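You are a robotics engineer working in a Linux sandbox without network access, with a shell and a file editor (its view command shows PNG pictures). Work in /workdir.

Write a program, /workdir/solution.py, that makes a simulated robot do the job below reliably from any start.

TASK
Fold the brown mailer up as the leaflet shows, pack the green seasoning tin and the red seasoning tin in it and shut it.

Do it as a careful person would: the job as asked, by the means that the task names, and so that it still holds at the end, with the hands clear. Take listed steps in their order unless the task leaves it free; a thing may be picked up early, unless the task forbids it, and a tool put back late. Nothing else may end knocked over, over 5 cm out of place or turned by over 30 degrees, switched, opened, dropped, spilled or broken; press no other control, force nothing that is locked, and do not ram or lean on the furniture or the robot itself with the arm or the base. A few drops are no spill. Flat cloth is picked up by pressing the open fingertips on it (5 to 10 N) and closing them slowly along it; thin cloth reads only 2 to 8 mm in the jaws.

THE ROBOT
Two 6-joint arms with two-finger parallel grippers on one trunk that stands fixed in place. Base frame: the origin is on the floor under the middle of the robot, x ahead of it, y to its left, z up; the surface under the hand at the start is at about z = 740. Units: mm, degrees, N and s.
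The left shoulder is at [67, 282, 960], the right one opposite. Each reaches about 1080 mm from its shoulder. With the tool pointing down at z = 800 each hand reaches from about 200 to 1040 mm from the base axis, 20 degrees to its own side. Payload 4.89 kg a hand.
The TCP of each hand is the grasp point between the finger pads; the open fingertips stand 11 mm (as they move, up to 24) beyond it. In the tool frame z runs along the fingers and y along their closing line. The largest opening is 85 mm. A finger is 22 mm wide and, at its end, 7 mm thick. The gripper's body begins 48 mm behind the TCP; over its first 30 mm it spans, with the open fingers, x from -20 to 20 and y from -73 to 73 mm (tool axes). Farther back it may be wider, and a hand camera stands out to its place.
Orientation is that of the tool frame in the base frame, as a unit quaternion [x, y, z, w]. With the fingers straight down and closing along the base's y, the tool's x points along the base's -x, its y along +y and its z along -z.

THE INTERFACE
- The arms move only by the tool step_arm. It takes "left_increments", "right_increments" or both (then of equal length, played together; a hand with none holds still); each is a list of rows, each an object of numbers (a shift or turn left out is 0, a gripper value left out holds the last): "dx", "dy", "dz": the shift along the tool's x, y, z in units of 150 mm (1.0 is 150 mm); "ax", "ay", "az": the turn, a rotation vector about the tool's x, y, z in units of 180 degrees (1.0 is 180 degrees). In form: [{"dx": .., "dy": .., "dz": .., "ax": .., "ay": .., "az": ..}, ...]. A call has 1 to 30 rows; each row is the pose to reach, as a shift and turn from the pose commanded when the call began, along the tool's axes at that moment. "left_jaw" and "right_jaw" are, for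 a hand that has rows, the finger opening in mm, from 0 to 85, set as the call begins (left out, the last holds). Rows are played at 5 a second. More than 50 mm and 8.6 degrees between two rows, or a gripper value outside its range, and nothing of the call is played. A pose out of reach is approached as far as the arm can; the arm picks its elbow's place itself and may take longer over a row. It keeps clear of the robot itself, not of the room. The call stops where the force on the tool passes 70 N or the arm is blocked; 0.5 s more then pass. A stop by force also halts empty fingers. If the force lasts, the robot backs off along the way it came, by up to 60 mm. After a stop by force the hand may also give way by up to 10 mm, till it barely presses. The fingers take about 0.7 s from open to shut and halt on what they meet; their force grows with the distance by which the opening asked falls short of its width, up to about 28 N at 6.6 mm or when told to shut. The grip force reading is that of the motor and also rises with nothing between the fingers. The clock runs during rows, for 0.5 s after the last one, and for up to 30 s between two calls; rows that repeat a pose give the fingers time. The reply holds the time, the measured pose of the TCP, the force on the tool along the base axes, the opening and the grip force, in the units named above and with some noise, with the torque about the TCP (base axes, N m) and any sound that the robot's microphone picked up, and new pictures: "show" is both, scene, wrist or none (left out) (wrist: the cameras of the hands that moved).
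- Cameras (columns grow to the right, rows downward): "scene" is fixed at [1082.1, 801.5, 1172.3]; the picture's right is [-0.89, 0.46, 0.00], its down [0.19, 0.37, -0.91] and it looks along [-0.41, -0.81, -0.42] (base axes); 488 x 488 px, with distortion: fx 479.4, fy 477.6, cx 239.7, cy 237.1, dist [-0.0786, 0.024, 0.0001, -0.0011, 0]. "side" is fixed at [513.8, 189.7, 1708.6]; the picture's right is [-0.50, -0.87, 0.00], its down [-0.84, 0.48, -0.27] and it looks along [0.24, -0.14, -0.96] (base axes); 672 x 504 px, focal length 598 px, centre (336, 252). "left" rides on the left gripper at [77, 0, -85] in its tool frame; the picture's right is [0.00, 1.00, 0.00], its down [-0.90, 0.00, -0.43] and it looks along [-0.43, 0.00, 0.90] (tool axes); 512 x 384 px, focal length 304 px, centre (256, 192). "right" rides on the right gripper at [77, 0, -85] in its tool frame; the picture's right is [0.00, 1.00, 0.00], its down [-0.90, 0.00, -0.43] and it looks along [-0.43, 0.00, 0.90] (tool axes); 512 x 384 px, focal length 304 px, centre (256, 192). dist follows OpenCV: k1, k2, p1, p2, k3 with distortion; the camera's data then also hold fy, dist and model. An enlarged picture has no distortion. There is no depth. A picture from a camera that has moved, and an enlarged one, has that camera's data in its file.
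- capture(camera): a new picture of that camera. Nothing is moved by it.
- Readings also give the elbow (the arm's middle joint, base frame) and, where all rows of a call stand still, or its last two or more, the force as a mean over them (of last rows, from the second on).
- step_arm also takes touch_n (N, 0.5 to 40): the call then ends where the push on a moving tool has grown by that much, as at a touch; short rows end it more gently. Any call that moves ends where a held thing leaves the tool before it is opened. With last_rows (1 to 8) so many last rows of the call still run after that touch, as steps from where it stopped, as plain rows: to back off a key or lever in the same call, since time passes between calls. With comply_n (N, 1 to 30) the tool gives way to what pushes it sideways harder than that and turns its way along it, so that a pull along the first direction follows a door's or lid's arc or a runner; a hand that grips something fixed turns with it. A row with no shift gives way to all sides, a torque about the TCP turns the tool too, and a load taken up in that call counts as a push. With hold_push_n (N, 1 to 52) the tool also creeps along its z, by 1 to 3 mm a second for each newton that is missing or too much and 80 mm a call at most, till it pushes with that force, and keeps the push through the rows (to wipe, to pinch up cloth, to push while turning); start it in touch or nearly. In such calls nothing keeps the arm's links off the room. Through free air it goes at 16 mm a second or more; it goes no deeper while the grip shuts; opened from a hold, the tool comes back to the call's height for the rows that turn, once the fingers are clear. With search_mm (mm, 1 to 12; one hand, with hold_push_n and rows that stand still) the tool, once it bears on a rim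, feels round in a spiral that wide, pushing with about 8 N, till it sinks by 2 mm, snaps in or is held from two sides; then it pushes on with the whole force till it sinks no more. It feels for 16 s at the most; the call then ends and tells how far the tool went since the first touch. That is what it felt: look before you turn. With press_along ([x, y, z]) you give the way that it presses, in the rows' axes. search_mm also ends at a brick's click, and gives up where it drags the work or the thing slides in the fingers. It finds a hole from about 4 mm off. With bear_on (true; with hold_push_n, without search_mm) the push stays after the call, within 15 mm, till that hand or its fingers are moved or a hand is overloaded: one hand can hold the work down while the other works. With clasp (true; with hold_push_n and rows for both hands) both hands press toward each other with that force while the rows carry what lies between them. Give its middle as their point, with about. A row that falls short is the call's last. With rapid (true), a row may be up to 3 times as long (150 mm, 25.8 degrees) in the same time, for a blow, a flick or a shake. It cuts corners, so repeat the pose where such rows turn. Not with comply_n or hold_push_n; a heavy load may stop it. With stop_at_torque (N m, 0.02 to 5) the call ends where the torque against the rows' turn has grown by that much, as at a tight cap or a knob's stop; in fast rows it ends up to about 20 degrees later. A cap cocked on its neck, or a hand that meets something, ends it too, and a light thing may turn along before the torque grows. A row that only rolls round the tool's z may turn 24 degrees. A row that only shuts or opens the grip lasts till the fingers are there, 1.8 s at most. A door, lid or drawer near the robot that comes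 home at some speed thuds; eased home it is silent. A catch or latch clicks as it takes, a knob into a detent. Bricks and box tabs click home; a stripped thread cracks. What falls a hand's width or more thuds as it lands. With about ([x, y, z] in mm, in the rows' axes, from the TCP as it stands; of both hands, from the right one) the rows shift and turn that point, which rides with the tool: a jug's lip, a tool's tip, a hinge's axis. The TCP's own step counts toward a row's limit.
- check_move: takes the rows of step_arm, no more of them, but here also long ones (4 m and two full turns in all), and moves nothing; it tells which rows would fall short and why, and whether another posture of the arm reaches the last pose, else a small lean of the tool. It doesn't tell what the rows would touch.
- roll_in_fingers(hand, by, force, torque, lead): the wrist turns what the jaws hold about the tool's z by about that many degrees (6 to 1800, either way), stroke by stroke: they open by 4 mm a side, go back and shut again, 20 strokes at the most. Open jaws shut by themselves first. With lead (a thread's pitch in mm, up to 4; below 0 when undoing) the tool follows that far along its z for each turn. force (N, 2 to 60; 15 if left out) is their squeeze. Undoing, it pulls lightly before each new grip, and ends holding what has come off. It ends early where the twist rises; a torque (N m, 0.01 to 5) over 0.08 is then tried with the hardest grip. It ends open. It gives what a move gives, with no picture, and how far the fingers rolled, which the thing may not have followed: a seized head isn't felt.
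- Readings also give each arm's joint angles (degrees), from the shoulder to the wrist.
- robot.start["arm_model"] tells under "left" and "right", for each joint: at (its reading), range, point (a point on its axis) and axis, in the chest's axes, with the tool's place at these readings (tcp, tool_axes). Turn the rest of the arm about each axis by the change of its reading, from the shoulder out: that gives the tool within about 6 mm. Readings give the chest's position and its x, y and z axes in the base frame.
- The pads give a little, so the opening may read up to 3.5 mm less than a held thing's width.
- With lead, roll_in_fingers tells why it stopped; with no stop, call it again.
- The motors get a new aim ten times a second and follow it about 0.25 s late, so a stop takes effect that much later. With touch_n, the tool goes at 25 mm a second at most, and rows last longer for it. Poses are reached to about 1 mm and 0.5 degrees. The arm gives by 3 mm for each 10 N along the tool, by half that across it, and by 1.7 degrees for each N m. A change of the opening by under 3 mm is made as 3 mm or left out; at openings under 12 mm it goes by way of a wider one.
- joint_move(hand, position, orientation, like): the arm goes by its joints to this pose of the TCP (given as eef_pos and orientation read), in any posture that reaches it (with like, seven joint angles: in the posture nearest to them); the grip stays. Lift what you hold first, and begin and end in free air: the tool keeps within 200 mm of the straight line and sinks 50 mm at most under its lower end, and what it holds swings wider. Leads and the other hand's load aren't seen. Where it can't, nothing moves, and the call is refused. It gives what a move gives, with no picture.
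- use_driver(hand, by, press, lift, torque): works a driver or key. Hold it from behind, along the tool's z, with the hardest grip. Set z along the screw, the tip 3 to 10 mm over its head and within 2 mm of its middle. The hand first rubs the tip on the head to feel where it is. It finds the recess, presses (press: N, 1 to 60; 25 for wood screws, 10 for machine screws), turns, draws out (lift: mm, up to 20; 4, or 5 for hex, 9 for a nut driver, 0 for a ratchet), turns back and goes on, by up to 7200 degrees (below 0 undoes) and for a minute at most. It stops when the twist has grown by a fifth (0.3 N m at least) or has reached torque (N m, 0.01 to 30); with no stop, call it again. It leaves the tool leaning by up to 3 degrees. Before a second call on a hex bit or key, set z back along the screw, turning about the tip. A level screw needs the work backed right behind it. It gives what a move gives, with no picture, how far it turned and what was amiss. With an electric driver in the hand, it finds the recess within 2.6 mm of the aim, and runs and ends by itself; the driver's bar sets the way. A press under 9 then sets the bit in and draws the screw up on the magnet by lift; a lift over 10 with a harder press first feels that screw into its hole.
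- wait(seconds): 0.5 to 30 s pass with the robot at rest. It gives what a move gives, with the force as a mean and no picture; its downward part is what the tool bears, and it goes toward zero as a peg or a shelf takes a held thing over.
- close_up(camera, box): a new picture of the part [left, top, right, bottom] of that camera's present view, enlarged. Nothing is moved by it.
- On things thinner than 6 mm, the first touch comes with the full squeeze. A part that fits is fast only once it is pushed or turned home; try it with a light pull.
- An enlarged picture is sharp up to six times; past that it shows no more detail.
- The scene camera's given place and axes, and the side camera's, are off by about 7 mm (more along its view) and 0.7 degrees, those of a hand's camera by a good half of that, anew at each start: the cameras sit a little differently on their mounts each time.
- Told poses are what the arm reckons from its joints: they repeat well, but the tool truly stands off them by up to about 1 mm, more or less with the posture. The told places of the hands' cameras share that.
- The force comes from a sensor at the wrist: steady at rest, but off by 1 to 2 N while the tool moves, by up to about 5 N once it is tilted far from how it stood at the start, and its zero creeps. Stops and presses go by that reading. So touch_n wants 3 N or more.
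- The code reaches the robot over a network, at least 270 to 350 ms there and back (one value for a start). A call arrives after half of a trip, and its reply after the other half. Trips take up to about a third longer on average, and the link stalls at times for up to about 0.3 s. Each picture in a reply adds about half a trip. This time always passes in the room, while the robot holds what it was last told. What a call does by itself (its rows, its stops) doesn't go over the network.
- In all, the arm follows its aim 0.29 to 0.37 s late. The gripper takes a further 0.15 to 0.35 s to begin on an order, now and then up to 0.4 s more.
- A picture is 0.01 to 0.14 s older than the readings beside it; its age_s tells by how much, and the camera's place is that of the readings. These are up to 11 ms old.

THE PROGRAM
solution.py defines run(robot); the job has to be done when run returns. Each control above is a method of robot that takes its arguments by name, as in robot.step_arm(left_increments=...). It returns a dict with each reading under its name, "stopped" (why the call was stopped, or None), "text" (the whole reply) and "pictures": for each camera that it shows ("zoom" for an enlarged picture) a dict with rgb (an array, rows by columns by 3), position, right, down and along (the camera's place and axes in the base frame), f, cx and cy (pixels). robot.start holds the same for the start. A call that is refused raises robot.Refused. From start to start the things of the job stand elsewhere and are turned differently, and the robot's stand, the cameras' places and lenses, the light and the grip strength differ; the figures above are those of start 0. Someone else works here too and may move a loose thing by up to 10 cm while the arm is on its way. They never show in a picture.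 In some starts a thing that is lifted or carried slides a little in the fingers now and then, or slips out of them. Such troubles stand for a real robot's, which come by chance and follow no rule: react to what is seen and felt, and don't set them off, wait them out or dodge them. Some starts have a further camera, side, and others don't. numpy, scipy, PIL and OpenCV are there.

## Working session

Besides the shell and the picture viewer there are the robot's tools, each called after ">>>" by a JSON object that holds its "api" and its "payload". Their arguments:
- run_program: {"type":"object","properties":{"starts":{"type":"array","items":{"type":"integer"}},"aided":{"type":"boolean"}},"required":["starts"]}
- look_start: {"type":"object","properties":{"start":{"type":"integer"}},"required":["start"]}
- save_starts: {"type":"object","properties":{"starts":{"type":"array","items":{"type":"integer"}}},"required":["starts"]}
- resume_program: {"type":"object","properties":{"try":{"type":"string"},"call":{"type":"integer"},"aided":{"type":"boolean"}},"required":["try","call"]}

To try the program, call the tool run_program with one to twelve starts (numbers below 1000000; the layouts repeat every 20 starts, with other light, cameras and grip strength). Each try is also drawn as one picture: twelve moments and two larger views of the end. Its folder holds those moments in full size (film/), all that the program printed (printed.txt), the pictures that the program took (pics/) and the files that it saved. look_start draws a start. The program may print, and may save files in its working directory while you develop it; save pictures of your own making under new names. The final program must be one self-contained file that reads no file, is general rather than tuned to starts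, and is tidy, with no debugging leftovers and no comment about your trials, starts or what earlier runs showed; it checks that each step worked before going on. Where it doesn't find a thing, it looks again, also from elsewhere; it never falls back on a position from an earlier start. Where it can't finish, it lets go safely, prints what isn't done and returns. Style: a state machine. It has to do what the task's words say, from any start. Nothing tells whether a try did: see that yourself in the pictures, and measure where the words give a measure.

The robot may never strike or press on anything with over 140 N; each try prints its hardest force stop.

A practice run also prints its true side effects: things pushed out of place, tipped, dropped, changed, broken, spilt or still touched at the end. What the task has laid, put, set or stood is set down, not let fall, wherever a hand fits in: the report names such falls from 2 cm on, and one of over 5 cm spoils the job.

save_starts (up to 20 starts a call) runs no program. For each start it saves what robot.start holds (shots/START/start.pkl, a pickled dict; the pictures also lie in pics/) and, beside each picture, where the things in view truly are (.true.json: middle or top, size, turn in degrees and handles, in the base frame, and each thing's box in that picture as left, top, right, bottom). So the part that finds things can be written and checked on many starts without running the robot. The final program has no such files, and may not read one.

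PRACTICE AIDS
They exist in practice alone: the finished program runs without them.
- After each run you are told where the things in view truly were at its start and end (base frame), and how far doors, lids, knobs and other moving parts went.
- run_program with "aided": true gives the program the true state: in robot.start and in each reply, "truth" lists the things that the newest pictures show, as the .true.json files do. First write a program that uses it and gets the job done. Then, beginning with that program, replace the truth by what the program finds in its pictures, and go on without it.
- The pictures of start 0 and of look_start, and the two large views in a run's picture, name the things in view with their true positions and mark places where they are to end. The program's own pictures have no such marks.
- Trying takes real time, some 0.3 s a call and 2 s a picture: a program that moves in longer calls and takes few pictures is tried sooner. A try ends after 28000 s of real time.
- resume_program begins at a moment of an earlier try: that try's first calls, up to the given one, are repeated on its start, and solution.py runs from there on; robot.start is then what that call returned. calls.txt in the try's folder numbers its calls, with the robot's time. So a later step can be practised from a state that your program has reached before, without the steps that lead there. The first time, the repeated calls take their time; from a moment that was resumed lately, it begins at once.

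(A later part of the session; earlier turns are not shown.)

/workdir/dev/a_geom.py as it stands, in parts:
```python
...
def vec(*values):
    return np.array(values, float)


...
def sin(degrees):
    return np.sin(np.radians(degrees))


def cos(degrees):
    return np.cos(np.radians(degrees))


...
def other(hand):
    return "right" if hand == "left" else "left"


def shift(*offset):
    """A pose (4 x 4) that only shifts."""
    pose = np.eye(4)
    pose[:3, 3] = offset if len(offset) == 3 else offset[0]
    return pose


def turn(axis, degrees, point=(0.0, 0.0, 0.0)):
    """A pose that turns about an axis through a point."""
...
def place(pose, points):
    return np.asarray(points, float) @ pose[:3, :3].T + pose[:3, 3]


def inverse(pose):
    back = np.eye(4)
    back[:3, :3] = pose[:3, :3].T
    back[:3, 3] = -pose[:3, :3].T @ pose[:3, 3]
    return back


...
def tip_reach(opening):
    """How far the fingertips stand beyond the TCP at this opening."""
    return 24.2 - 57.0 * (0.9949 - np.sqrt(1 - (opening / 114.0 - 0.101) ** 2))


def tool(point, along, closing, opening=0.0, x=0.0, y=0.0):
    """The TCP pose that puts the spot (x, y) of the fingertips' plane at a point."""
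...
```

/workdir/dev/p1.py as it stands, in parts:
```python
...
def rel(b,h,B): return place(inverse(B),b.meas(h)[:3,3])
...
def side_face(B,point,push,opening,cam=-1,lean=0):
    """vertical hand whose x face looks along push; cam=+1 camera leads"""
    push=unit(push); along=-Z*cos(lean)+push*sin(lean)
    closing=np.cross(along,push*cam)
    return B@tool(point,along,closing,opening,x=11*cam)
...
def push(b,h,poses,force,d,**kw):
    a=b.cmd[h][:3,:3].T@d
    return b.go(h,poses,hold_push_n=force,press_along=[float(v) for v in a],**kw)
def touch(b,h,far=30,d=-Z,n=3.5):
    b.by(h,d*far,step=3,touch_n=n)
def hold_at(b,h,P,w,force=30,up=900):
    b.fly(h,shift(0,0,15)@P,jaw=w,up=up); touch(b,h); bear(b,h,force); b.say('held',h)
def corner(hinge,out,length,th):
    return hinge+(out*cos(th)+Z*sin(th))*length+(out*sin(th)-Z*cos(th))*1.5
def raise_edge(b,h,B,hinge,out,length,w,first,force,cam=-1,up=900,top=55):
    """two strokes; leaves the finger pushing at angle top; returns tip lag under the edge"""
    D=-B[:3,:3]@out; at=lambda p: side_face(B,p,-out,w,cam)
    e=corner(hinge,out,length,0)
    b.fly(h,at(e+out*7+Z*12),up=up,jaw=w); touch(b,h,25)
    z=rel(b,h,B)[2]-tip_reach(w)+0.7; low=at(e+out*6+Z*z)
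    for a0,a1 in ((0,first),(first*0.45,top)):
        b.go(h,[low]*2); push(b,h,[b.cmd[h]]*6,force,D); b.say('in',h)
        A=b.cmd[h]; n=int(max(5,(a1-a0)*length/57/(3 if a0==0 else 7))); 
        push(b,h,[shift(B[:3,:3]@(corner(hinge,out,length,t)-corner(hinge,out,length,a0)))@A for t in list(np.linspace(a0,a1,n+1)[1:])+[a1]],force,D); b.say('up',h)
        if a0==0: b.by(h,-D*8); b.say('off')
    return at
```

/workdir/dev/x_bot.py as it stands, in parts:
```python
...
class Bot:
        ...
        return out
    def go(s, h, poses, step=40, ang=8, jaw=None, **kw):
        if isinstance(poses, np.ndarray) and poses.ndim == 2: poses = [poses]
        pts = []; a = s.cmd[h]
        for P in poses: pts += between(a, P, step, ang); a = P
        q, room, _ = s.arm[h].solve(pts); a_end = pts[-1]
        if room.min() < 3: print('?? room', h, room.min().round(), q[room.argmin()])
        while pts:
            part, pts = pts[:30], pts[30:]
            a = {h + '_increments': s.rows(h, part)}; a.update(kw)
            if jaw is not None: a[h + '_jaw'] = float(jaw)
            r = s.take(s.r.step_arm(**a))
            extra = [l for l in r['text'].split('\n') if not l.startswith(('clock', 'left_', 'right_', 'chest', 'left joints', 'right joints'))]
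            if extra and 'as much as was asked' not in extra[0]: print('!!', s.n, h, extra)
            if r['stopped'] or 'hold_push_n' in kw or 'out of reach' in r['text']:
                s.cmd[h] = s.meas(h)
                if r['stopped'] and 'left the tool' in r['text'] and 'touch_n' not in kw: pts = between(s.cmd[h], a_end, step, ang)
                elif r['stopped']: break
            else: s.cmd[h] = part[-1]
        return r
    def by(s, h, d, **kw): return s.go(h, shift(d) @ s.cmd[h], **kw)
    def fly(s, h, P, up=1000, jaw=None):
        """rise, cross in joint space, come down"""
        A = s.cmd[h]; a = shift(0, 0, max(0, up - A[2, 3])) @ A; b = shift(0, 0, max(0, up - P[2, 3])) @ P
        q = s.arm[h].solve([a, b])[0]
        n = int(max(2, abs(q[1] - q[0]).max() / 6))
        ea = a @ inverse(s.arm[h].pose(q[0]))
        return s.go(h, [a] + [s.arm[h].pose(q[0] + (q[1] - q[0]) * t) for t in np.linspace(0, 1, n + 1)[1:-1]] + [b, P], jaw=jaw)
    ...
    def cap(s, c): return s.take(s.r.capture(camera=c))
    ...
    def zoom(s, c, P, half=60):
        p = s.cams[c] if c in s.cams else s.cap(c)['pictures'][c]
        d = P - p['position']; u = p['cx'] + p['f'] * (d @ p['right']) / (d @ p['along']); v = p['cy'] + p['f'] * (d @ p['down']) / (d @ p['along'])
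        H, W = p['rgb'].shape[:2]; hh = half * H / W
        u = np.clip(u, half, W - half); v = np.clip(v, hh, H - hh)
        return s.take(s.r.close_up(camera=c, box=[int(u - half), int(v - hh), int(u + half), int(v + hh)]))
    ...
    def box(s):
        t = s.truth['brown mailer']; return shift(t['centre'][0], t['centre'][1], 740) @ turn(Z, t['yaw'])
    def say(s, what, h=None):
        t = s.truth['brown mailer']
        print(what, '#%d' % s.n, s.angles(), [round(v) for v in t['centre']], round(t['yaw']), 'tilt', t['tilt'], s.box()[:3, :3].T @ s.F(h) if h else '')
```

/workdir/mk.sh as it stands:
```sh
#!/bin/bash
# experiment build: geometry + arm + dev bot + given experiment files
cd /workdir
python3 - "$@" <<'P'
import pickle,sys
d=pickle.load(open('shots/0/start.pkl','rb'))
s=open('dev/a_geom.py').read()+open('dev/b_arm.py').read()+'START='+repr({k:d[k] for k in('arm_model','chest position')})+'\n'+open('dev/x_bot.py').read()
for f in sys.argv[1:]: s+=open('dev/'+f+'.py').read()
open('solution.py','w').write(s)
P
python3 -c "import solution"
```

>>> {"api": "resume_program", "payload": {"try": "019_start11", "call": 53, "aided": true}}

```text
start 11: the program ran to its end; ended at 221 s after 39 calls; force stops 0; side effects: tin board was pushed out of place; gift box right side is still touched; picture: runs/021_start11/film.png
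truly, at the start (base frame, mm): brown mailer middle [760.0, 51.0, 741.0], turned -156.0 degrees; seasoning tin middle [537.0, -138.0, 756.0], turned -166.0 degrees; brown mailer inside top [762.0, 47.0, 743.0], turned -156.0 degrees; seasoning tin middle [562.0, -235.0, 756.0], turned -166.0 degrees; brown mailer front wall middle [726.0, 129.0, 741.0], turned to 0.0 degrees (shut 90.0, open 0.0); prep board middle [550.0, -187.0, 743.0], turned -166.0 degrees; brown mailer left front ear middle [831.0, 173.0, 741.0], turned to -0.0 degrees (shut 90.0, open 0.0); brown mailer right front ear middle [622.0, 83.0, 741.0], turned to -0.0 degrees (shut 90.0, open 0.0); brown mailer left outer wall middle [875.0, 101.0, 741.0], turned to -0.0 degrees (shut 90.0, open 0.0); brown mailer right lid wing middle [731.0, -147.0, 741.0], turned to 0.0 degrees (shut 90.0, open 0.0); brown mailer right outer wall middle [645.0, 1.0, 741.0], turned to -0.0 degrees (shut 90.0, open 0.0); brown mailer left wall top middle [907.0, 115.0, 741.0], turned to 0.0 degrees (shut 90.0, open 0.0); brown mailer right wall top middle [613.0, -13.0, 741.0], turned to 0.0 degrees (shut 90.0, open 0.0); brown mailer right back ear middle [689.0, -72.0, 741.0], turned to 0.0 degrees (shut 90.0, open 0.0); brown mailer left inner wall middle [938.0, 128.0, 741.0], turned to 0.0 degrees (shut 90.0, open 0.0); brown mailer right inner wall middle [582.0, -27.0, 741.0], turned to 0.0 degrees (shut 90.0, open 0.0)
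truly, at the end (base frame, mm): brown mailer middle [608.0, -91.0, 742.0], turned -144.0 degrees; seasoning tin middle [693.0, -543.0, 756.0], turned -165.0 degrees; brown mailer inside top [610.0, -95.0, 743.0], turned -144.0 degrees; seasoning tin middle [718.0, -640.0, 756.0], turned -165.0 degrees; brown mailer right wall top middle [478.0, -185.0, 741.0], turned to 0.6 degrees (shut 90.0, open 0.0); brown mailer right outer wall middle [506.0, -165.0, 741.0], turned to -0.1 degrees (shut 90.0, open 0.0); brown mailer right inner wall middle [450.0, -205.0, 742.0], turned to 0.0 degrees (shut 90.0, open 0.0); brown mailer right front ear middle [466.0, -90.0, 742.0], turned to 0.2 degrees (shut 90.0, open 0.0); brown mailer right back ear middle [564.0, -226.0, 742.0], turned to 0.1 degrees (shut 90.0, open 0.0); brown mailer lid middle [707.0, -229.0, 742.0], turned to -0.0 degrees (shut 90.0, open 0.0); brown mailer right lid wing middle [621.0, -291.0, 742.0], turned to 0.1 degrees (shut 90.0, open 0.0); brown mailer front wall middle [558.0, -22.0, 742.0], turned to 0.5 degrees (shut 90.0, open 0.0); brown mailer back wall middle [658.0, -161.0, 742.0], turned to 0.0 degrees (shut 90.0, open 0.0); brown mailer tuck flap middle [754.0, -294.0, 742.0], turned to 0.0 degrees (shut 90.0, open 0.0); brown mailer left lid wing middle [792.0, -168.0, 742.0], turned to 0.0 degrees (shut 90.0, open 0.0); brown mailer left back ear middle [749.0, -93.0, 742.0], turned to 0.1 degrees (shut 90.0, open 0.0)
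truly, parts that move: brown mailer front wall turns from 90 (shut) to 0 (open) degrees: 0 at the start, 0 to 8.5 on the way, 0.5 at the end; brown mailer left front ear turns from 90 (shut) to 0 (open) degrees: -0 at the start, -0 to 0.1 on the way, 0.1 at the end; brown mailer right front ear turns from 90 (shut) to 0 (open) degrees: -0 at the start, -0 to 0.2 on the way, 0.2 at the end; brown mailer left outer wall turns from 90 (shut) to 0 (open) degrees: -0 at the start, -0 to 0.1 on the way, 0.1 at the end; brown mailer right lid wing turns from 90 (shut) to 0 (open) degrees: 0 at the start, 0 to 0.1 on the way, 0.1 at the end; brown mailer right outer wall turns from 90 (shut) to 0 (open) degrees: -0 at the start, -0.1 to 0.1 on the way, -0.1 at the end; brown mailer left wall top turns from 90 (shut) to 0 (open) degrees: 0 at the start, 0 to 0 on the way, 0 at the end; brown mailer right wall top turns from 90 (shut) to 0 (open) degrees: 0 at the start, 0 to 0.6 on the way, 0.6 at the end
held #8  [608, -91, 742] -144 tilt 0 [-0.4  1.9 30.1]
in #12  [608, -91, 742] -144 tilt 0 [ 0.2 -9.2  2.3]
up #13 frwa=8 [608, -91, 742] -144 tilt 0 [-0.2 -6.9 -1.8]
off #14  [608, -91, 742] -144 tilt 0 
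in #16  [608, -92, 742] -144 tilt 0 [-0.4 -8.6  2. ]
up #17  [608, -92, 742] -144 tilt 0 [ 0.1 -0.6  0.2]
over #18  [608, -92, 742] -144 tilt 0 [-0.3 -0.5  0.3]
free #20  [608, -92, 742] -144 tilt 0 
?? room left -128.0 [ 41.2  78.9   0.   78.9  90.  167.2]
!! 22 left ['left hand out of reach, approached as far as the arm can: row 2 (row 2: joint 3 at its end (1 is at the shoulder); short by 32.0 mm and 1.0 degrees)']
?? room left 1.0 [ 40.9  76.6   4.8  81.4  90.  161.1]
?? room left -119.0 [ 41.2  81.6   0.   81.6  90.  167.2]
!! 24 left ['left hand out of reach, approached as far as the arm can: row 1 (row 1: joint 3 at its end (1 is at the shoulder); short by 26.0 mm and 1.0 degrees)']
?? room left 1.0 [ 40.9  77.7   6.   84.   90.1 161.5]
in #25  [608, -92, 742] -144 tilt 0 [0.1 0.4 0.1]
?? room left 3.0 [ 40.7  72.4   9.3  82.   90.1 161.3]
up #26  [608, -92, 742] -144 tilt 0 [-0.1  0.2 -0.3]
off #27  [608, -92, 742] -144 tilt 0 
?? room left -119.0 [ 41.2  81.6   0.   81.6  90.  167.2]
!! 28 left ['left hand out of reach, approached as far as the arm can: row 1 (row 1: joint 3 at its end (1 is at the shoulder); short by 19.0 mm and 1.0 degrees)']
?? room left 1.0 [ 40.6  75.1   4.4  79.9  90.1 161.7]
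in #29  [608, -92, 742] -144 tilt 0 [ 0.2  0.1 -0.2]
up #30  [608, -92, 742] -144 tilt 0 [ 0.2  0.3 -0.1]
?? room left -34.0 [ 39.8  76.    0.   76.   90.  165.8]
!! 33 left ['left hand out of reach, approached as far as the arm can: row 7 (row 7: joint 3 at its end (1 is at the shoulder); short by 19.0 mm and 1.0 degrees)']
122 #33  [608, -92, 742] -144 tilt 0 [ 0.2 -0.3  0.5]
slid #34  [608, -92, 742] -144 tilt 0 [-0.3 -0.6  0.6]
over #35  [608, -91, 742] -144 tilt 0 [ 0.3 -0.2  0.6]
back #37  [608, -91, 742] -144 tilt 0 
?? room left -34.0 [ 39.3  69.4   0.   69.4  90.  165.3]
!! 38 left ['left hand out of reach, approached as far as the arm can: row 3 (row 3: joint 3 at its end (1 is at the shoulder); short by 29.0 mm and 0.0 degrees)']
free #38  [608, -91, 742] -144 tilt 0
```

```bash
cd /workdir
python3 - <<'E'
s=open('dev/p1.py').read()
s=s[:s.index('def raise_edge')]+'''
def lift(b,h,B,hinge,out,length,w,top,force,cam=-1,up=900,rate=3):
    D=-B[:3,:3]@out; at=lambda p: side_face(B,p,-out,w,cam)
    e=corner(hinge,out,length,0)
    b.fly(h,at(e+out*7+Z*12),up=up,jaw=w); touch(b,h,25)
    z=rel(b,h,B)[2]-tip_reach(w)+0.7
    b.go(h,[at(e+out*6+Z*z)]*2); push(b,h,[b.cmd[h]]*7,force,D); b.say('in',h)
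    A=b.cmd[h]; n=int(top*length/57/rate)
    push(b,h,[shift(B[:3,:3]@(corner(hinge,out,length,t)-e))@A for t in list(np.linspace(0,top,n+1)[1:])+[top]],force,D); b.say('up',h)
    b.go(h,[at(corner(hinge,out,length+8,top)),at(e+out*12+Z*length*sin(top)*0.7)],step=8); b.say('off')
    return at
def floor_hold(b,h,B,x,y,tilt,cam_y,force=35,up=900):
    s=1 if h==R else -1
    along=vec(-s*sin(tilt),0,-cos(tilt)); closing=np.cross(along,Y*cam_y)
    hold_at(b,h,B@tool((x,y,3),along,closing,0,y=-6.5*np.sign(closing[2])),0,force,up)
def ang(b,name): return b.truth['brown mailer '+name]['now']
'''
open('dev/p1.py','w').write(s)
E
cat > dev/e14.py <<'E'
def run(robot):
    b=Bot(robot); b.cap('side'); b.by(L,Z*60); b.by(R,Z*60); B=b.box()
    b.fly(L,side_face(B,(0,-130,120),Y,34),up=850,jaw=34)
    floor_hold(b,R,B,45,25,50,1,up=850); B=b.box()
    H=vec(35,-54,1.5); out=-Y
    at=lift(b,L,B,H,out,63,34,38,16,up=800); t0=ang(b,'front wall')
    if t0<8: return
    B=b.box(); H=vec(-25,-54,1.5); at=lambda p: side_face(B,p,-out,34); D=-B[:3,:3]@out
    c=corner(H,out,63,t0); b.go(L,[at(c+out*10+Z*10),at(c+out*5-Z*10)]); push(b,L,[b.cmd[L]]*5,8,D); b.say('in',L); A=b.cmd[L]
    push(b,L,[shift(B[:3,:3]@(corner(H,out,63,t)-c))@A for t in list(np.linspace(t0,55,8)[1:])+[55]],8,D); b.say('55',L)
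    b.go(L,[at(corner(H,out,63,t)-Z*l) for t,l in ((62,10),(70,10),(80,11),(90,12))]+[at(corner(H,out,51,t)) for t in range(100,149,8)]+[at(corner(H,out,51,148))]*2); b.say('over',L)
    b.go(L,[at(corner(H,out,51,t)) for t in range(140,89,-8)]+[at(corner(H,out,51,70)+out*10)]); b.by(L,Z*80); b.say('free')
    b.by(R,Z*150); b.fly(R,side_face(B,(0,280,200),-Y,34),jaw=34)
    hold_at(b,L,B@tool((-152,0,3),(sin(55),0,-cos(55)),-Y,70,x=-11),70); B=b.box()
    H=vec(-45,54,1.5); out=Y
    at=lift(b,R,B,H,out,223,34,40,6,rate=6); b.zoom('scene',B[:3,3]+Z*60,100)
E
./mk.sh p1 e14
```

```text
(no output)
```

>>> {"api": "resume_program", "payload": {"try": "019_start11", "call": 53, "aided": true}}

```text
start 11: the program ran to its end; ended at 204 s after 32 calls; force stops 0; side effects: tin board was pushed out of place; picture: runs/022_start11/film.png
truly, at the start (base frame, mm): brown mailer middle [760.0, 51.0, 741.0], turned -156.0 degrees; seasoning tin middle [537.0, -138.0, 756.0], turned -166.0 degrees; brown mailer inside top [762.0, 47.0, 743.0], turned -156.0 degrees; seasoning tin middle [562.0, -235.0, 756.0], turned -166.0 degrees; brown mailer front wall middle [726.0, 129.0, 741.0], turned to 0.0 degrees (shut 90.0, open 0.0); prep board middle [550.0, -187.0, 743.0], turned -166.0 degrees; brown mailer left front ear middle [831.0, 173.0, 741.0], turned to -0.0 degrees (shut 90.0, open 0.0); brown mailer right front ear middle [622.0, 83.0, 741.0], turned to -0.0 degrees (shut 90.0, open 0.0); brown mailer left outer wall middle [875.0, 101.0, 741.0], turned to -0.0 degrees (shut 90.0, open 0.0); brown mailer right lid wing middle [731.0, -147.0, 741.0], turned to 0.0 degrees (shut 90.0, open 0.0); brown mailer right outer wall middle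 [645.0, 1.0, 741.0], turned to -0.0 degrees (shut 90.0, open 0.0); brown mailer left wall top middle [907.0, 115.0, 741.0], turned to 0.0 degrees (shut 90.0, open 0.0); brown mailer right wall top middle [613.0, -13.0, 741.0], turned to 0.0 degrees (shut 90.0, open 0.0); brown mailer right back ear middle [689.0, -72.0, 741.0], turned to 0.0 degrees (shut 90.0, open 0.0); brown mailer left inner wall middle [938.0, 128.0, 741.0], turned to 0.0 degrees (shut 90.0, open 0.0); brown mailer right inner wall middle [582.0, -27.0, 741.0], turned to 0.0 degrees (shut 90.0, open 0.0)
truly, at the end (base frame, mm): brown mailer middle [603.0, -86.0, 742.0], turned -144.0 degrees; seasoning tin middle [693.0, -543.0, 756.0], turned -165.0 degrees; brown mailer inside top [605.0, -89.0, 743.0], turned -144.0 degrees; seasoning tin middle [718.0, -640.0, 756.0], turned -165.0 degrees; brown mailer left wall top middle [732.0, 8.0, 742.0], turned to 0.0 degrees (shut 90.0, open 0.0); brown mailer left outer wall middle [704.0, -12.0, 742.0], turned to -0.0 degrees (shut 90.0, open 0.0); brown mailer left inner wall middle [760.0, 28.0, 742.0], turned to -0.0 degrees (shut 90.0, open 0.0); brown mailer left front ear middle [657.0, 33.0, 770.0], turned to -5.5 degrees (shut 90.0, open 0.0); brown mailer left back ear middle [744.0, -87.0, 742.0], turned to 0.1 degrees (shut 90.0, open 0.0); brown mailer tuck flap middle [749.0, -288.0, 742.0], turned to -0.0 degrees (shut 90.0, open 0.0); brown mailer front wall middle [566.0, -35.0, 772.0], turned to 74.5 degrees (shut 90.0, open 0.0); brown mailer left lid wing middle [787.0, -161.0, 742.0], turned to 0.0 degrees (shut 90.0, open 0.0); brown mailer back wall middle [653.0, -155.0, 742.0], turned to -0.0 degrees (shut 90.0, open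 0.0); brown mailer lid middle [702.0, -223.0, 742.0], turned to 0.0 degrees (shut 90.0, open 0.0); brown mailer right lid wing middle [617.0, -285.0, 742.0], turned to 0.1 degrees (shut 90.0, open 0.0); brown mailer right front ear middle [473.0, -100.0, 770.0], turned to -5.5 degrees (shut 90.0, open 0.0)
truly, parts that move: brown mailer front wall turns from 90 (shut) to 0 (open) degrees: 0 at the start, 0 to 143.5 on the way, 74.5 at the end; brown mailer left front ear turns from 90 (shut) to 0 (open) degrees: -0 at the start, -18.1 to 0.1 on the way, -5.5 at the end; brown mailer right front ear turns from 90 (shut) to 0 (open) degrees: -0 at the start, -18.1 to 0.2 on the way, -5.5 at the end; brown mailer left outer wall turns from 90 (shut) to 0 (open) degrees: -0 at the start, -0 to 0.1 on the way, -0 at the end; brown mailer right lid wing turns from 90 (shut) to 0 (open) degrees: 0 at the start, 0 to 0.1 on the way, 0.1 at the end; brown mailer right outer wall turns from 90 (shut) to 0 (open) degrees: -0 at the start, -0 to 0.1 on the way, 0 at the end; brown mailer left wall top turns from 90 (shut) to 0 (open) degrees: 0 at the start, 0 to 0 on the way, 0 at the end; brown mailer right wall top turns from 90 (shut) to 0 (open) degrees: 0 at the start, 0 to 0.1 on the way, 0.1 at the end
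held #7  [608, -91, 741] -144 tilt 0 [ 3.  -2.5 34.6]
in #11  [609, -92, 741] -144 tilt 0 [ -0.6 -15.6   3.9]
up #12 frwa=39 [609, -92, 741] -144 tilt 0 [ 0.4 -8.8  1.8]
off #13 frwa=15 [609, -92, 741] -144 tilt 0 
in #15 frwa=15 [609, -92, 741] -144 tilt 0 [-0.3 -7.8  2. ]
55 #16 frwa=45 [609, -92, 741] -144 tilt 0 [ 0.1 -3.1 -1.7]
over #17 frwa=144 Lfrea=-18 Rfrea=-18 [609, -93, 741] -144 tilt 0 [ 1.3 -8.8  7.9]
free #19 frwa=75 Lfrea=-6 Rfrea=-6 [609, -93, 741] -144 tilt 0 
?? room left -6.0 [11.2 79.6  0.  35.4 53.1 31.7]
!! 22 left ['left hand out of reach, approached as far as the arm can: row 15 (row 15: joint 3 at its end (1 is at the shoulder); short by 6.0 mm and 4.0 degrees)']
?? room left 1.0 [11.7 76.7  5.6 40.3 54.3 29.5]
held #24 frwa=75 Lfrea=-6 Rfrea=-6 [609, -92, 742] -144 tilt 0 [2.2 0.7 0.5]
in #28 frwa=74 Lfrea=-6 [603, -86, 742] -144 tilt 0 [-0.2  0.6  0.2]
up #29 frwa=74 Lfrea=-6 [603, -86, 742] -144 tilt 0 [-0.8  0.4  0. ]
off #30 frwa=74 Lfrea=-6 Rfrea=-6 [603, -86, 742] -144 tilt 0
```

```bash
cd /workdir
cat >> dev/p1.py <<'E'
def slide(b,h,G):
    for k in range(6):
        B=b.box(); E=G@inverse(B); d=G[:3,3]-B[:3,3]; a=np.degrees(np.arctan2(E[1,0],E[0,0]))
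        if np.linalg.norm(d)<8 and abs(a)<2: break
        g=1.25; p=place(B,(0,15,0))-d*0.12; p[2]=758
        b.fly(h,tool(p,-Z,-B[:3,0],80),jaw=80,up=820); touch(b,h,n=4)
        A=b.cmd[h]; goal=shift(d*g)@turn(Z,a*g,B[:3,3])@A
        for j in range(5):
            goal[2,3]=b.cmd[h][2,3]; b.quiet=True
            r=b.go(h,[b.cmd[h]]*2+[goal],step=15,ang=3,hold_push_n=15,retry=False); b.quiet=False
            if not r['stopped']: break
        b.quiet=True; b.by(h,Z*50); b.quiet=False; b.say('slid')
def front(b,h,peak=155):
    o=other(h); s=1 if o==R else -1; B=b.box()
    b.fly(h,side_face(B,(0,-130,120),Y,34),up=850,jaw=34)
    floor_hold(b,o,B,45*s,25,50,1,up=850); B=b.box()
    H=vec(35*s,-54,1.5); out=-Y
    lift(b,h,B,H,out,63,34,38,16,up=800); t0=ang(b,'front wall')
    B=b.box(); H=vec(-25*s,-54,1.5); at=lambda p: side_face(B,p,-out,34); D=-B[:3,:3]@out
    c=corner(H,out,63,t0); b.go(h,[at(c+out*10+Z*10),at(c+out*5-Z*10)]); push(b,h,[b.cmd[h]]*5,8,D); A=b.cmd[h]
    push(b,h,[shift(B[:3,:3]@(corner(H,out,63,t)-c))@A for t in list(np.linspace(t0,55,8)[1:])+[55]],8,D)
    b.go(h,[at(corner(H,out,63,t)-Z*l) for t,l in ((62,10),(70,10),(80,11),(90,12))]+[at(corner(H,out,51,t)) for t in np.linspace(100,peak,9)]+[at(corner(H,out,51,peak))]*2); b.say('over',h)
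    b.go(h,[at(corner(H,out,51,t)) for t in list(range(140,99,-8))+list(range(97,69,-3))]+[at(corner(H,out,51,70)+out*10)]); b.by(h,Z*80); b.say('free')
E
python3 - <<'E'
s=open('dev/x_bot.py').read()
s=s.replace("def go(s, h, poses, step=40, ang=8, jaw=None, **kw):","quiet = False\n    def go(s, h, poses, step=40, ang=8, jaw=None, retry=True, **kw):")
s=s.replace("if extra and 'as much","if extra and not s.quiet and 'as much").replace("and 'touch_n' not in kw: pts","and 'touch_n' not in kw and retry: pts")
open('dev/x_bot.py','w').write(s)
E
cat > dev/e15.py <<'E'
def run(robot):
    b=Bot(robot); b.cap('side')
    slide(b,L,shift(525,-145,740)@turn(Z,-135))
    front(b,L); B=b.box()
    b.by(R,Z*150); b.fly(R,side_face(B,(0,280,200),-Y,34),jaw=34)
    hold_at(b,L,B@tool((-152,0,3),(sin(55),0,-cos(55)),-Y,70,x=-11),70); B=b.box()
    H=vec(-45,54,1.5); out=Y
    at=lift(b,R,B,H,out,223,34,40,6,rate=6); b.zoom('scene',B[:3,3]+Z*60,100)
E
./mk.sh p1 e15
```

```text
(no output)
```

>>> {"api": "resume_program", "payload": {"try": "015_start11", "call": 14, "aided": true}}

```text
start 11: the program ran to its end; ended at 133 s after 35 calls; force stops 0; side effects: tin board was pushed out of place; gift box left side is still touched; picture: runs/023_start11/film.png
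truly, at the start (base frame, mm): brown mailer middle [760.0, 51.0, 741.0], turned -156.0 degrees; seasoning tin middle [537.0, -138.0, 756.0], turned -166.0 degrees; brown mailer inside top [762.0, 47.0, 743.0], turned -156.0 degrees; seasoning tin middle [562.0, -235.0, 756.0], turned -166.0 degrees; brown mailer front wall middle [726.0, 129.0, 741.0], turned to 0.0 degrees (shut 90.0, open 0.0); prep board middle [550.0, -187.0, 743.0], turned -166.0 degrees; brown mailer left front ear middle [831.0, 173.0, 741.0], turned to -0.0 degrees (shut 90.0, open 0.0); brown mailer right front ear middle [622.0, 83.0, 741.0], turned to -0.0 degrees (shut 90.0, open 0.0); brown mailer left outer wall middle [875.0, 101.0, 741.0], turned to -0.0 degrees (shut 90.0, open 0.0); brown mailer right lid wing middle [731.0, -147.0, 741.0], turned to 0.0 degrees (shut 90.0, open 0.0); brown mailer right outer wall middle [645.0, 1.0, 741.0], turned to -0.0 degrees (shut 90.0, open 0.0); brown mailer left wall top middle [907.0, 115.0, 741.0], turned to 0.0 degrees (shut 90.0, open 0.0); brown mailer right wall top middle [613.0, -13.0, 741.0], turned to 0.0 degrees (shut 90.0, open 0.0); brown mailer right back ear middle [689.0, -72.0, 741.0], turned to 0.0 degrees (shut 90.0, open 0.0); brown mailer left inner wall middle [938.0, 128.0, 741.0], turned to 0.0 degrees (shut 90.0, open 0.0); brown mailer right inner wall middle [582.0, -27.0, 741.0], turned to 0.0 degrees (shut 90.0, open 0.0)
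truly, at the end (base frame, mm): brown mailer middle [522.0, -145.0, 742.0], turned -135.0 degrees; seasoning tin middle [693.0, -543.0, 756.0], turned -165.0 degrees; brown mailer inside top [525.0, -148.0, 743.0], turned -135.0 degrees; seasoning tin middle [718.0, -640.0, 756.0], turned -165.0 degrees; brown mailer left wall top middle [636.0, -32.0, 741.0], turned to 1.1 degrees (shut 90.0, open 0.0); brown mailer left outer wall middle [611.0, -57.0, 741.0], turned to -0.1 degrees (shut 90.0, open 0.0); brown mailer left inner wall middle [660.0, -8.0, 742.0], turned to -0.0 degrees (shut 90.0, open 0.0); brown mailer left front ear middle [556.0, -18.0, 770.0], turned to -13.4 degrees (shut 90.0, open 0.0); brown mailer left back ear middle [662.0, -124.0, 742.0], turned to 1.0 degrees (shut 90.0, open 0.0); brown mailer tuck flap middle [698.0, -322.0, 742.0], turned to 0.8 degrees (shut 90.0, open 0.0); brown mailer front wall middle [479.0, -102.0, 772.0], turned to 77.0 degrees (shut 90.0, open 0.0); brown mailer left lid wing middle [717.0, -191.0, 742.0], turned to -0.0 degrees (shut 90.0, open 0.0); brown mailer back wall middle [583.0, -206.0, 742.0], turned to 0.1 degrees (shut 90.0, open 0.0); brown mailer lid middle [642.0, -265.0, 742.0], turned to -0.3 degrees (shut 90.0, open 0.0); brown mailer right lid wing middle [567.0, -339.0, 742.0], turned to 0.1 degrees (shut 90.0, open 0.0); brown mailer right front ear middle [395.0, -178.0, 770.0], turned to -13.4 degrees (shut 90.0, open 0.0)
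truly, parts that move: brown mailer front wall turns from 90 (shut) to 0 (open) degrees: 0 at the start, 0 to 148.2 on the way, 77 at the end; brown mailer left front ear turns from 90 (shut) to 0 (open) degrees: -0 at the start, -30.4 to 0.1 on the way, -13.4 at the end; brown mailer right front ear turns from 90 (shut) to 0 (open) degrees: -0 at the start, -30.4 to 0.1 on the way, -13.4 at the end; brown mailer left outer wall turns from 90 (shut) to 0 (open) degrees: -0 at the start, -0.1 to 0.1 on the way, -0.1 at the end; brown mailer right lid wing turns from 90 (shut) to 0 (open) degrees: 0 at the start, 0 to 0.1 on the way, 0.1 at the end; brown mailer right outer wall turns from 90 (shut) to 0 (open) degrees: -0 at the start, -0 to 0.1 on the way, 0 at the end; brown mailer left wall top turns from 90 (shut) to 0 (open) degrees: 0 at the start, 0 to 1.1 on the way, 1.1 at the end; brown mailer right wall top turns from 90 (shut) to 0 (open) degrees: 0 at the start, 0 to 0.1 on the way, 0.1 at the end
slid #6  [521, -144, 742] -135 tilt 0 
held #10  [522, -144, 741] -135 tilt 0 [-0.4  1.8 35.3]
in #14  [522, -145, 741] -135 tilt 0 [ -0.4 -14.8   2.6]
up #15 frwa=38 [522, -145, 741] -135 tilt 0 [-0.6 -8.4  1.1]
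off #16 frwa=14 [522, -145, 741] -135 tilt 0 
over #20 frwa=148 Lfrea=-30 Rfrea=-30 [522, -145, 741] -135 tilt 0 [ -0.5 -11.7  10.6]
free #22 frwa=77 Lfrea=-13 Rfrea=-13 [522, -145, 741] -135 tilt 0 
held #27 frwa=77 Lfrea=-13 Rfrea=-13 [522, -145, 742] -135 tilt 0 [ 4.9 -2.  31. ]
in #31 frwa=77 Lfrea=-13 [522, -145, 742] -135 tilt 0 [-0.2  5.2  0.5]
up #32 frwa=77 Lfrea=-13 [522, -145, 742] -135 tilt 0 [-0.1  0.9 -0.1]
off #33 frwa=77 Lfrea=-13 Rfrea=-13 [522, -145, 742] -135 tilt 0
```

```bash
cd /workdir && ls && cat mk.sh && cat dev/a_geom.py && cat dev/x_bot.py
```

```text
dev
mk.sh
pics
runs
shots
solution.py
start0
tmp
tools_montage.py
v.py
#!/bin/bash
# experiment build: geometry + arm + dev bot + given experiment files
cd /workdir
python3 - "$@" <<'P'
import pickle,sys
d=pickle.load(open('shots/0/start.pkl','rb'))
s=open('dev/a_geom.py').read()+open('dev/b_arm.py').read()+'START='+repr({k:d[k] for k in('arm_model','chest position')})+'\n'+open('dev/x_bot.py').read()
for f in sys.argv[1:]: s+=open('dev/'+f+'.py').read()
open('solution.py','w').write(s)
P
python3 -c "import solution"
import time

import cv2
import numpy as np
from scipy.spatial.transform import Rotation

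X, Y, Z = np.eye(3)
HANDS = ("left", "right")


def vec(*values):
    return np.array(values, float)


def unit(v):
    return np.asarray(v, float) / np.linalg.norm(v)


def sin(degrees):
    return np.sin(np.radians(degrees))


def cos(degrees):
    return np.cos(np.radians(degrees))


def wrap(degrees):
    return (degrees + 180.0) % 360.0 - 180.0


def other(hand):
    return "right" if hand == "left" else "left"


def shift(*offset):
    """A pose (4 x 4) that only shifts."""
    pose = np.eye(4)
    pose[:3, 3] = offset if len(offset) == 3 else offset[0]
    return pose


def turn(axis, degrees, point=(0.0, 0.0, 0.0)):
    """A pose that turns about an axis through a point."""
    x, y, z = unit(axis)
    cross = np.array([[0, -z, y], [z, 0, -x], [-y, x, 0]])
    pose = np.eye(4)
    pose[:3, :3] += sin(degrees) * cross + (1 - cos(degrees)) * cross @ cross
    pose[:3, 3] = np.asarray(point, float) - pose[:3, :3] @ point
    return pose


def place(pose, points):
    return np.asarray(points, float) @ pose[:3, :3].T + pose[:3, 3]


def inverse(pose):
    back = np.eye(4)
    back[:3, :3] = pose[:3, :3].T
    back[:3, 3] = -pose[:3, :3].T @ pose[:3, 3]
    return back


def between(a, b, step, angle):
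    """Poses that lead evenly from a to b (without a), at most step mm and angle degrees apart."""
    spin = Rotation.from_matrix(a[:3, :3].T @ b[:3, :3]).as_rotvec()
    span = b[:3, 3] - a[:3, 3]
    count = int(np.ceil(max(np.linalg.norm(span) / step, np.degrees(np.linalg.norm(spin)) / angle, 0.5)))
    poses = []
    for part in np.arange(1, count + 1) / count:
        pose = shift(a[:3, 3] + span * part)
        pose[:3, :3] = a[:3, :3] @ Rotation.from_rotvec(spin * part).as_matrix()
        poses.append(pose)
    return poses


def tip_reach(opening):
    """How far the fingertips stand beyond the TCP at this opening."""
    return 24.2 - 57.0 * (0.9949 - np.sqrt(1 - (opening / 114.0 - 0.101) ** 2))


def tool(point, along, closing, opening=0.0, x=0.0, y=0.0):
    """The TCP pose that puts the spot (x, y) of the fingertips' plane at a point."""
    along = unit(along)
    closing = unit(np.asarray(closing, float) - along * np.dot(closing, along))
    pose = np.eye(4)
    pose[:3, :3] = np.column_stack([np.cross(closing, along), closing, along])
    pose[:3, 3] = np.asarray(point, float) - pose[:3, :3] @ vec(x, y, tip_reach(opening))
    return pose


np.set_printoptions(precision=1, suppress=True, linewidth=200)
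class Bot:
    def __init__(s, robot):
        s.r = robot; s.truth = {}; s.cams = {}; s.n = -1; s.fresh = []
        s.take(robot.start)
        s.cmd = {h: s.meas(h) for h in HANDS}
        s.arm = {h: Arm(START, h) for h in HANDS}
    def take(s, r):
        s.last = {**getattr(s, "last", {}), **r}; s.n += 1
        s.cams.update(r.get('pictures', {}))
        if 'truth' in r:
            s.fresh = r['truth']
            for t in r['truth']: s.truth[t['name']] = t
        return r
    def meas(s, h):
        P = shift(s.last[h + '_eef_pos']); P[:3, :3] = Rotation.from_quat(s.last[h + '_orientation']).as_matrix(); return P
    def F(s, h): return vec(*s.last[h + '_contact_force'])
    def rows(s, h, poses):
        out = []
        for P in poses:
            D = inverse(s.cmd[h]) @ P
            out.append(dict(zip(('dx', 'dy', 'dz', 'ax', 'ay', 'az'), map(float, (*D[:3, 3] / 150, *Rotation.from_matrix(D[:3, :3]).as_rotvec() / np.pi)))))
        return out
    quiet = False
    def go(s, h, poses, step=40, ang=8, jaw=None, retry=True, **kw):
        if isinstance(poses, np.ndarray) and poses.ndim == 2: poses = [poses]
        pts = []; a = s.cmd[h]
        for P in poses: pts += between(a, P, step, ang); a = P
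        q, room, _ = s.arm[h].solve(pts); a_end = pts[-1]
        if room.min() < 3: print('?? room', h, room.min().round(), q[room.argmin()])
        while pts:
            part, pts = pts[:30], pts[30:]
            a = {h + '_increments': s.rows(h, part)}; a.update(kw)
            if jaw is not None: a[h + '_jaw'] = float(jaw)
            r = s.take(s.r.step_arm(**a))
            extra = [l for l in r['text'].split('\n') if not l.startswith(('clock', 'left_', 'right_', 'chest', 'left joints', 'right joints'))]
            if extra and not s.quiet and 'as much as was asked' not in extra[0]: print('!!', s.n, h, extra)
            if r['stopped'] or 'hold_push_n' in kw or 'out of reach' in r['text']:
                s.cmd[h] = s.meas(h)
                if r['stopped'] and 'left the tool' in r['text'] and 'touch_n' not in kw and retry: pts = between(s.cmd[h], a_end, step, ang)
                elif r['stopped']: break
            else: s.cmd[h] = part[-1]
        return r
    def by(s, h, d, **kw): return s.go(h, shift(d) @ s.cmd[h], **kw)
    def fly(s, h, P, up=1000, jaw=None):
        """rise, cross in joint space, come down"""
        A = s.cmd[h]; a = shift(0, 0, max(0, up - A[2, 3])) @ A; b = shift(0, 0, max(0, up - P[2, 3])) @ P
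        q = s.arm[h].solve([a, b])[0]
        n = int(max(2, abs(q[1] - q[0]).max() / 6))
        ea = a @ inverse(s.arm[h].pose(q[0]))
        return s.go(h, [a] + [s.arm[h].pose(q[0] + (q[1] - q[0]) * t) for t in np.linspace(0, 1, n + 1)[1:-1]] + [b, P], jaw=jaw)
    def jaw(s, h, w, n=3, **kw): return s.go(h, [s.cmd[h]] * n, jaw=w, **kw)
    def cap(s, c): return s.take(s.r.capture(camera=c))
    def wait(s, t): return s.take(s.r.wait(seconds=t))
    def press(s, h, force, d=-Z, far=30):
        s.by(h, d * far, step=2, touch_n=3.5); s.go(h, [shift(d * (force - 1) / 2.3) @ s.cmd[h]] * 2)
    def zoom(s, c, P, half=60):
        p = s.cams[c] if c in s.cams else s.cap(c)['pictures'][c]
        d = P - p['position']; u = p['cx'] + p['f'] * (d @ p['right']) / (d @ p['along']); v = p['cy'] + p['f'] * (d @ p['down']) / (d @ p['along'])
        H, W = p['rgb'].shape[:2]; hh = half * H / W
        u = np.clip(u, half, W - half); v = np.clip(v, hh, H - hh)
        return s.take(s.r.close_up(camera=c, box=[int(u - half), int(v - hh), int(u + half), int(v + hh)]))
    def angles(s):
        short = lambda n: ''.join(w[0].upper() if w in ('left', 'right') else w[:2] for w in n[13:].split())
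        return ' '.join('%s=%.0f' % (short(t['name']), t['now']) for t in sorted(s.fresh, key=lambda t: t['name']) if 'now' in t and abs(t['now']) > 1.5)
    def box(s):
        t = s.truth['brown mailer']; return shift(t['centre'][0], t['centre'][1], 740) @ turn(Z, t['yaw'])
    def say(s, what, h=None):
        t = s.truth['brown mailer']
        print(what, '#%d' % s.n, s.angles(), [round(v) for v in t['centre']], round(t['yaw']), 'tilt', t['tilt'], s.box()[:3, :3].T @ s.F(h) if h else '')
```

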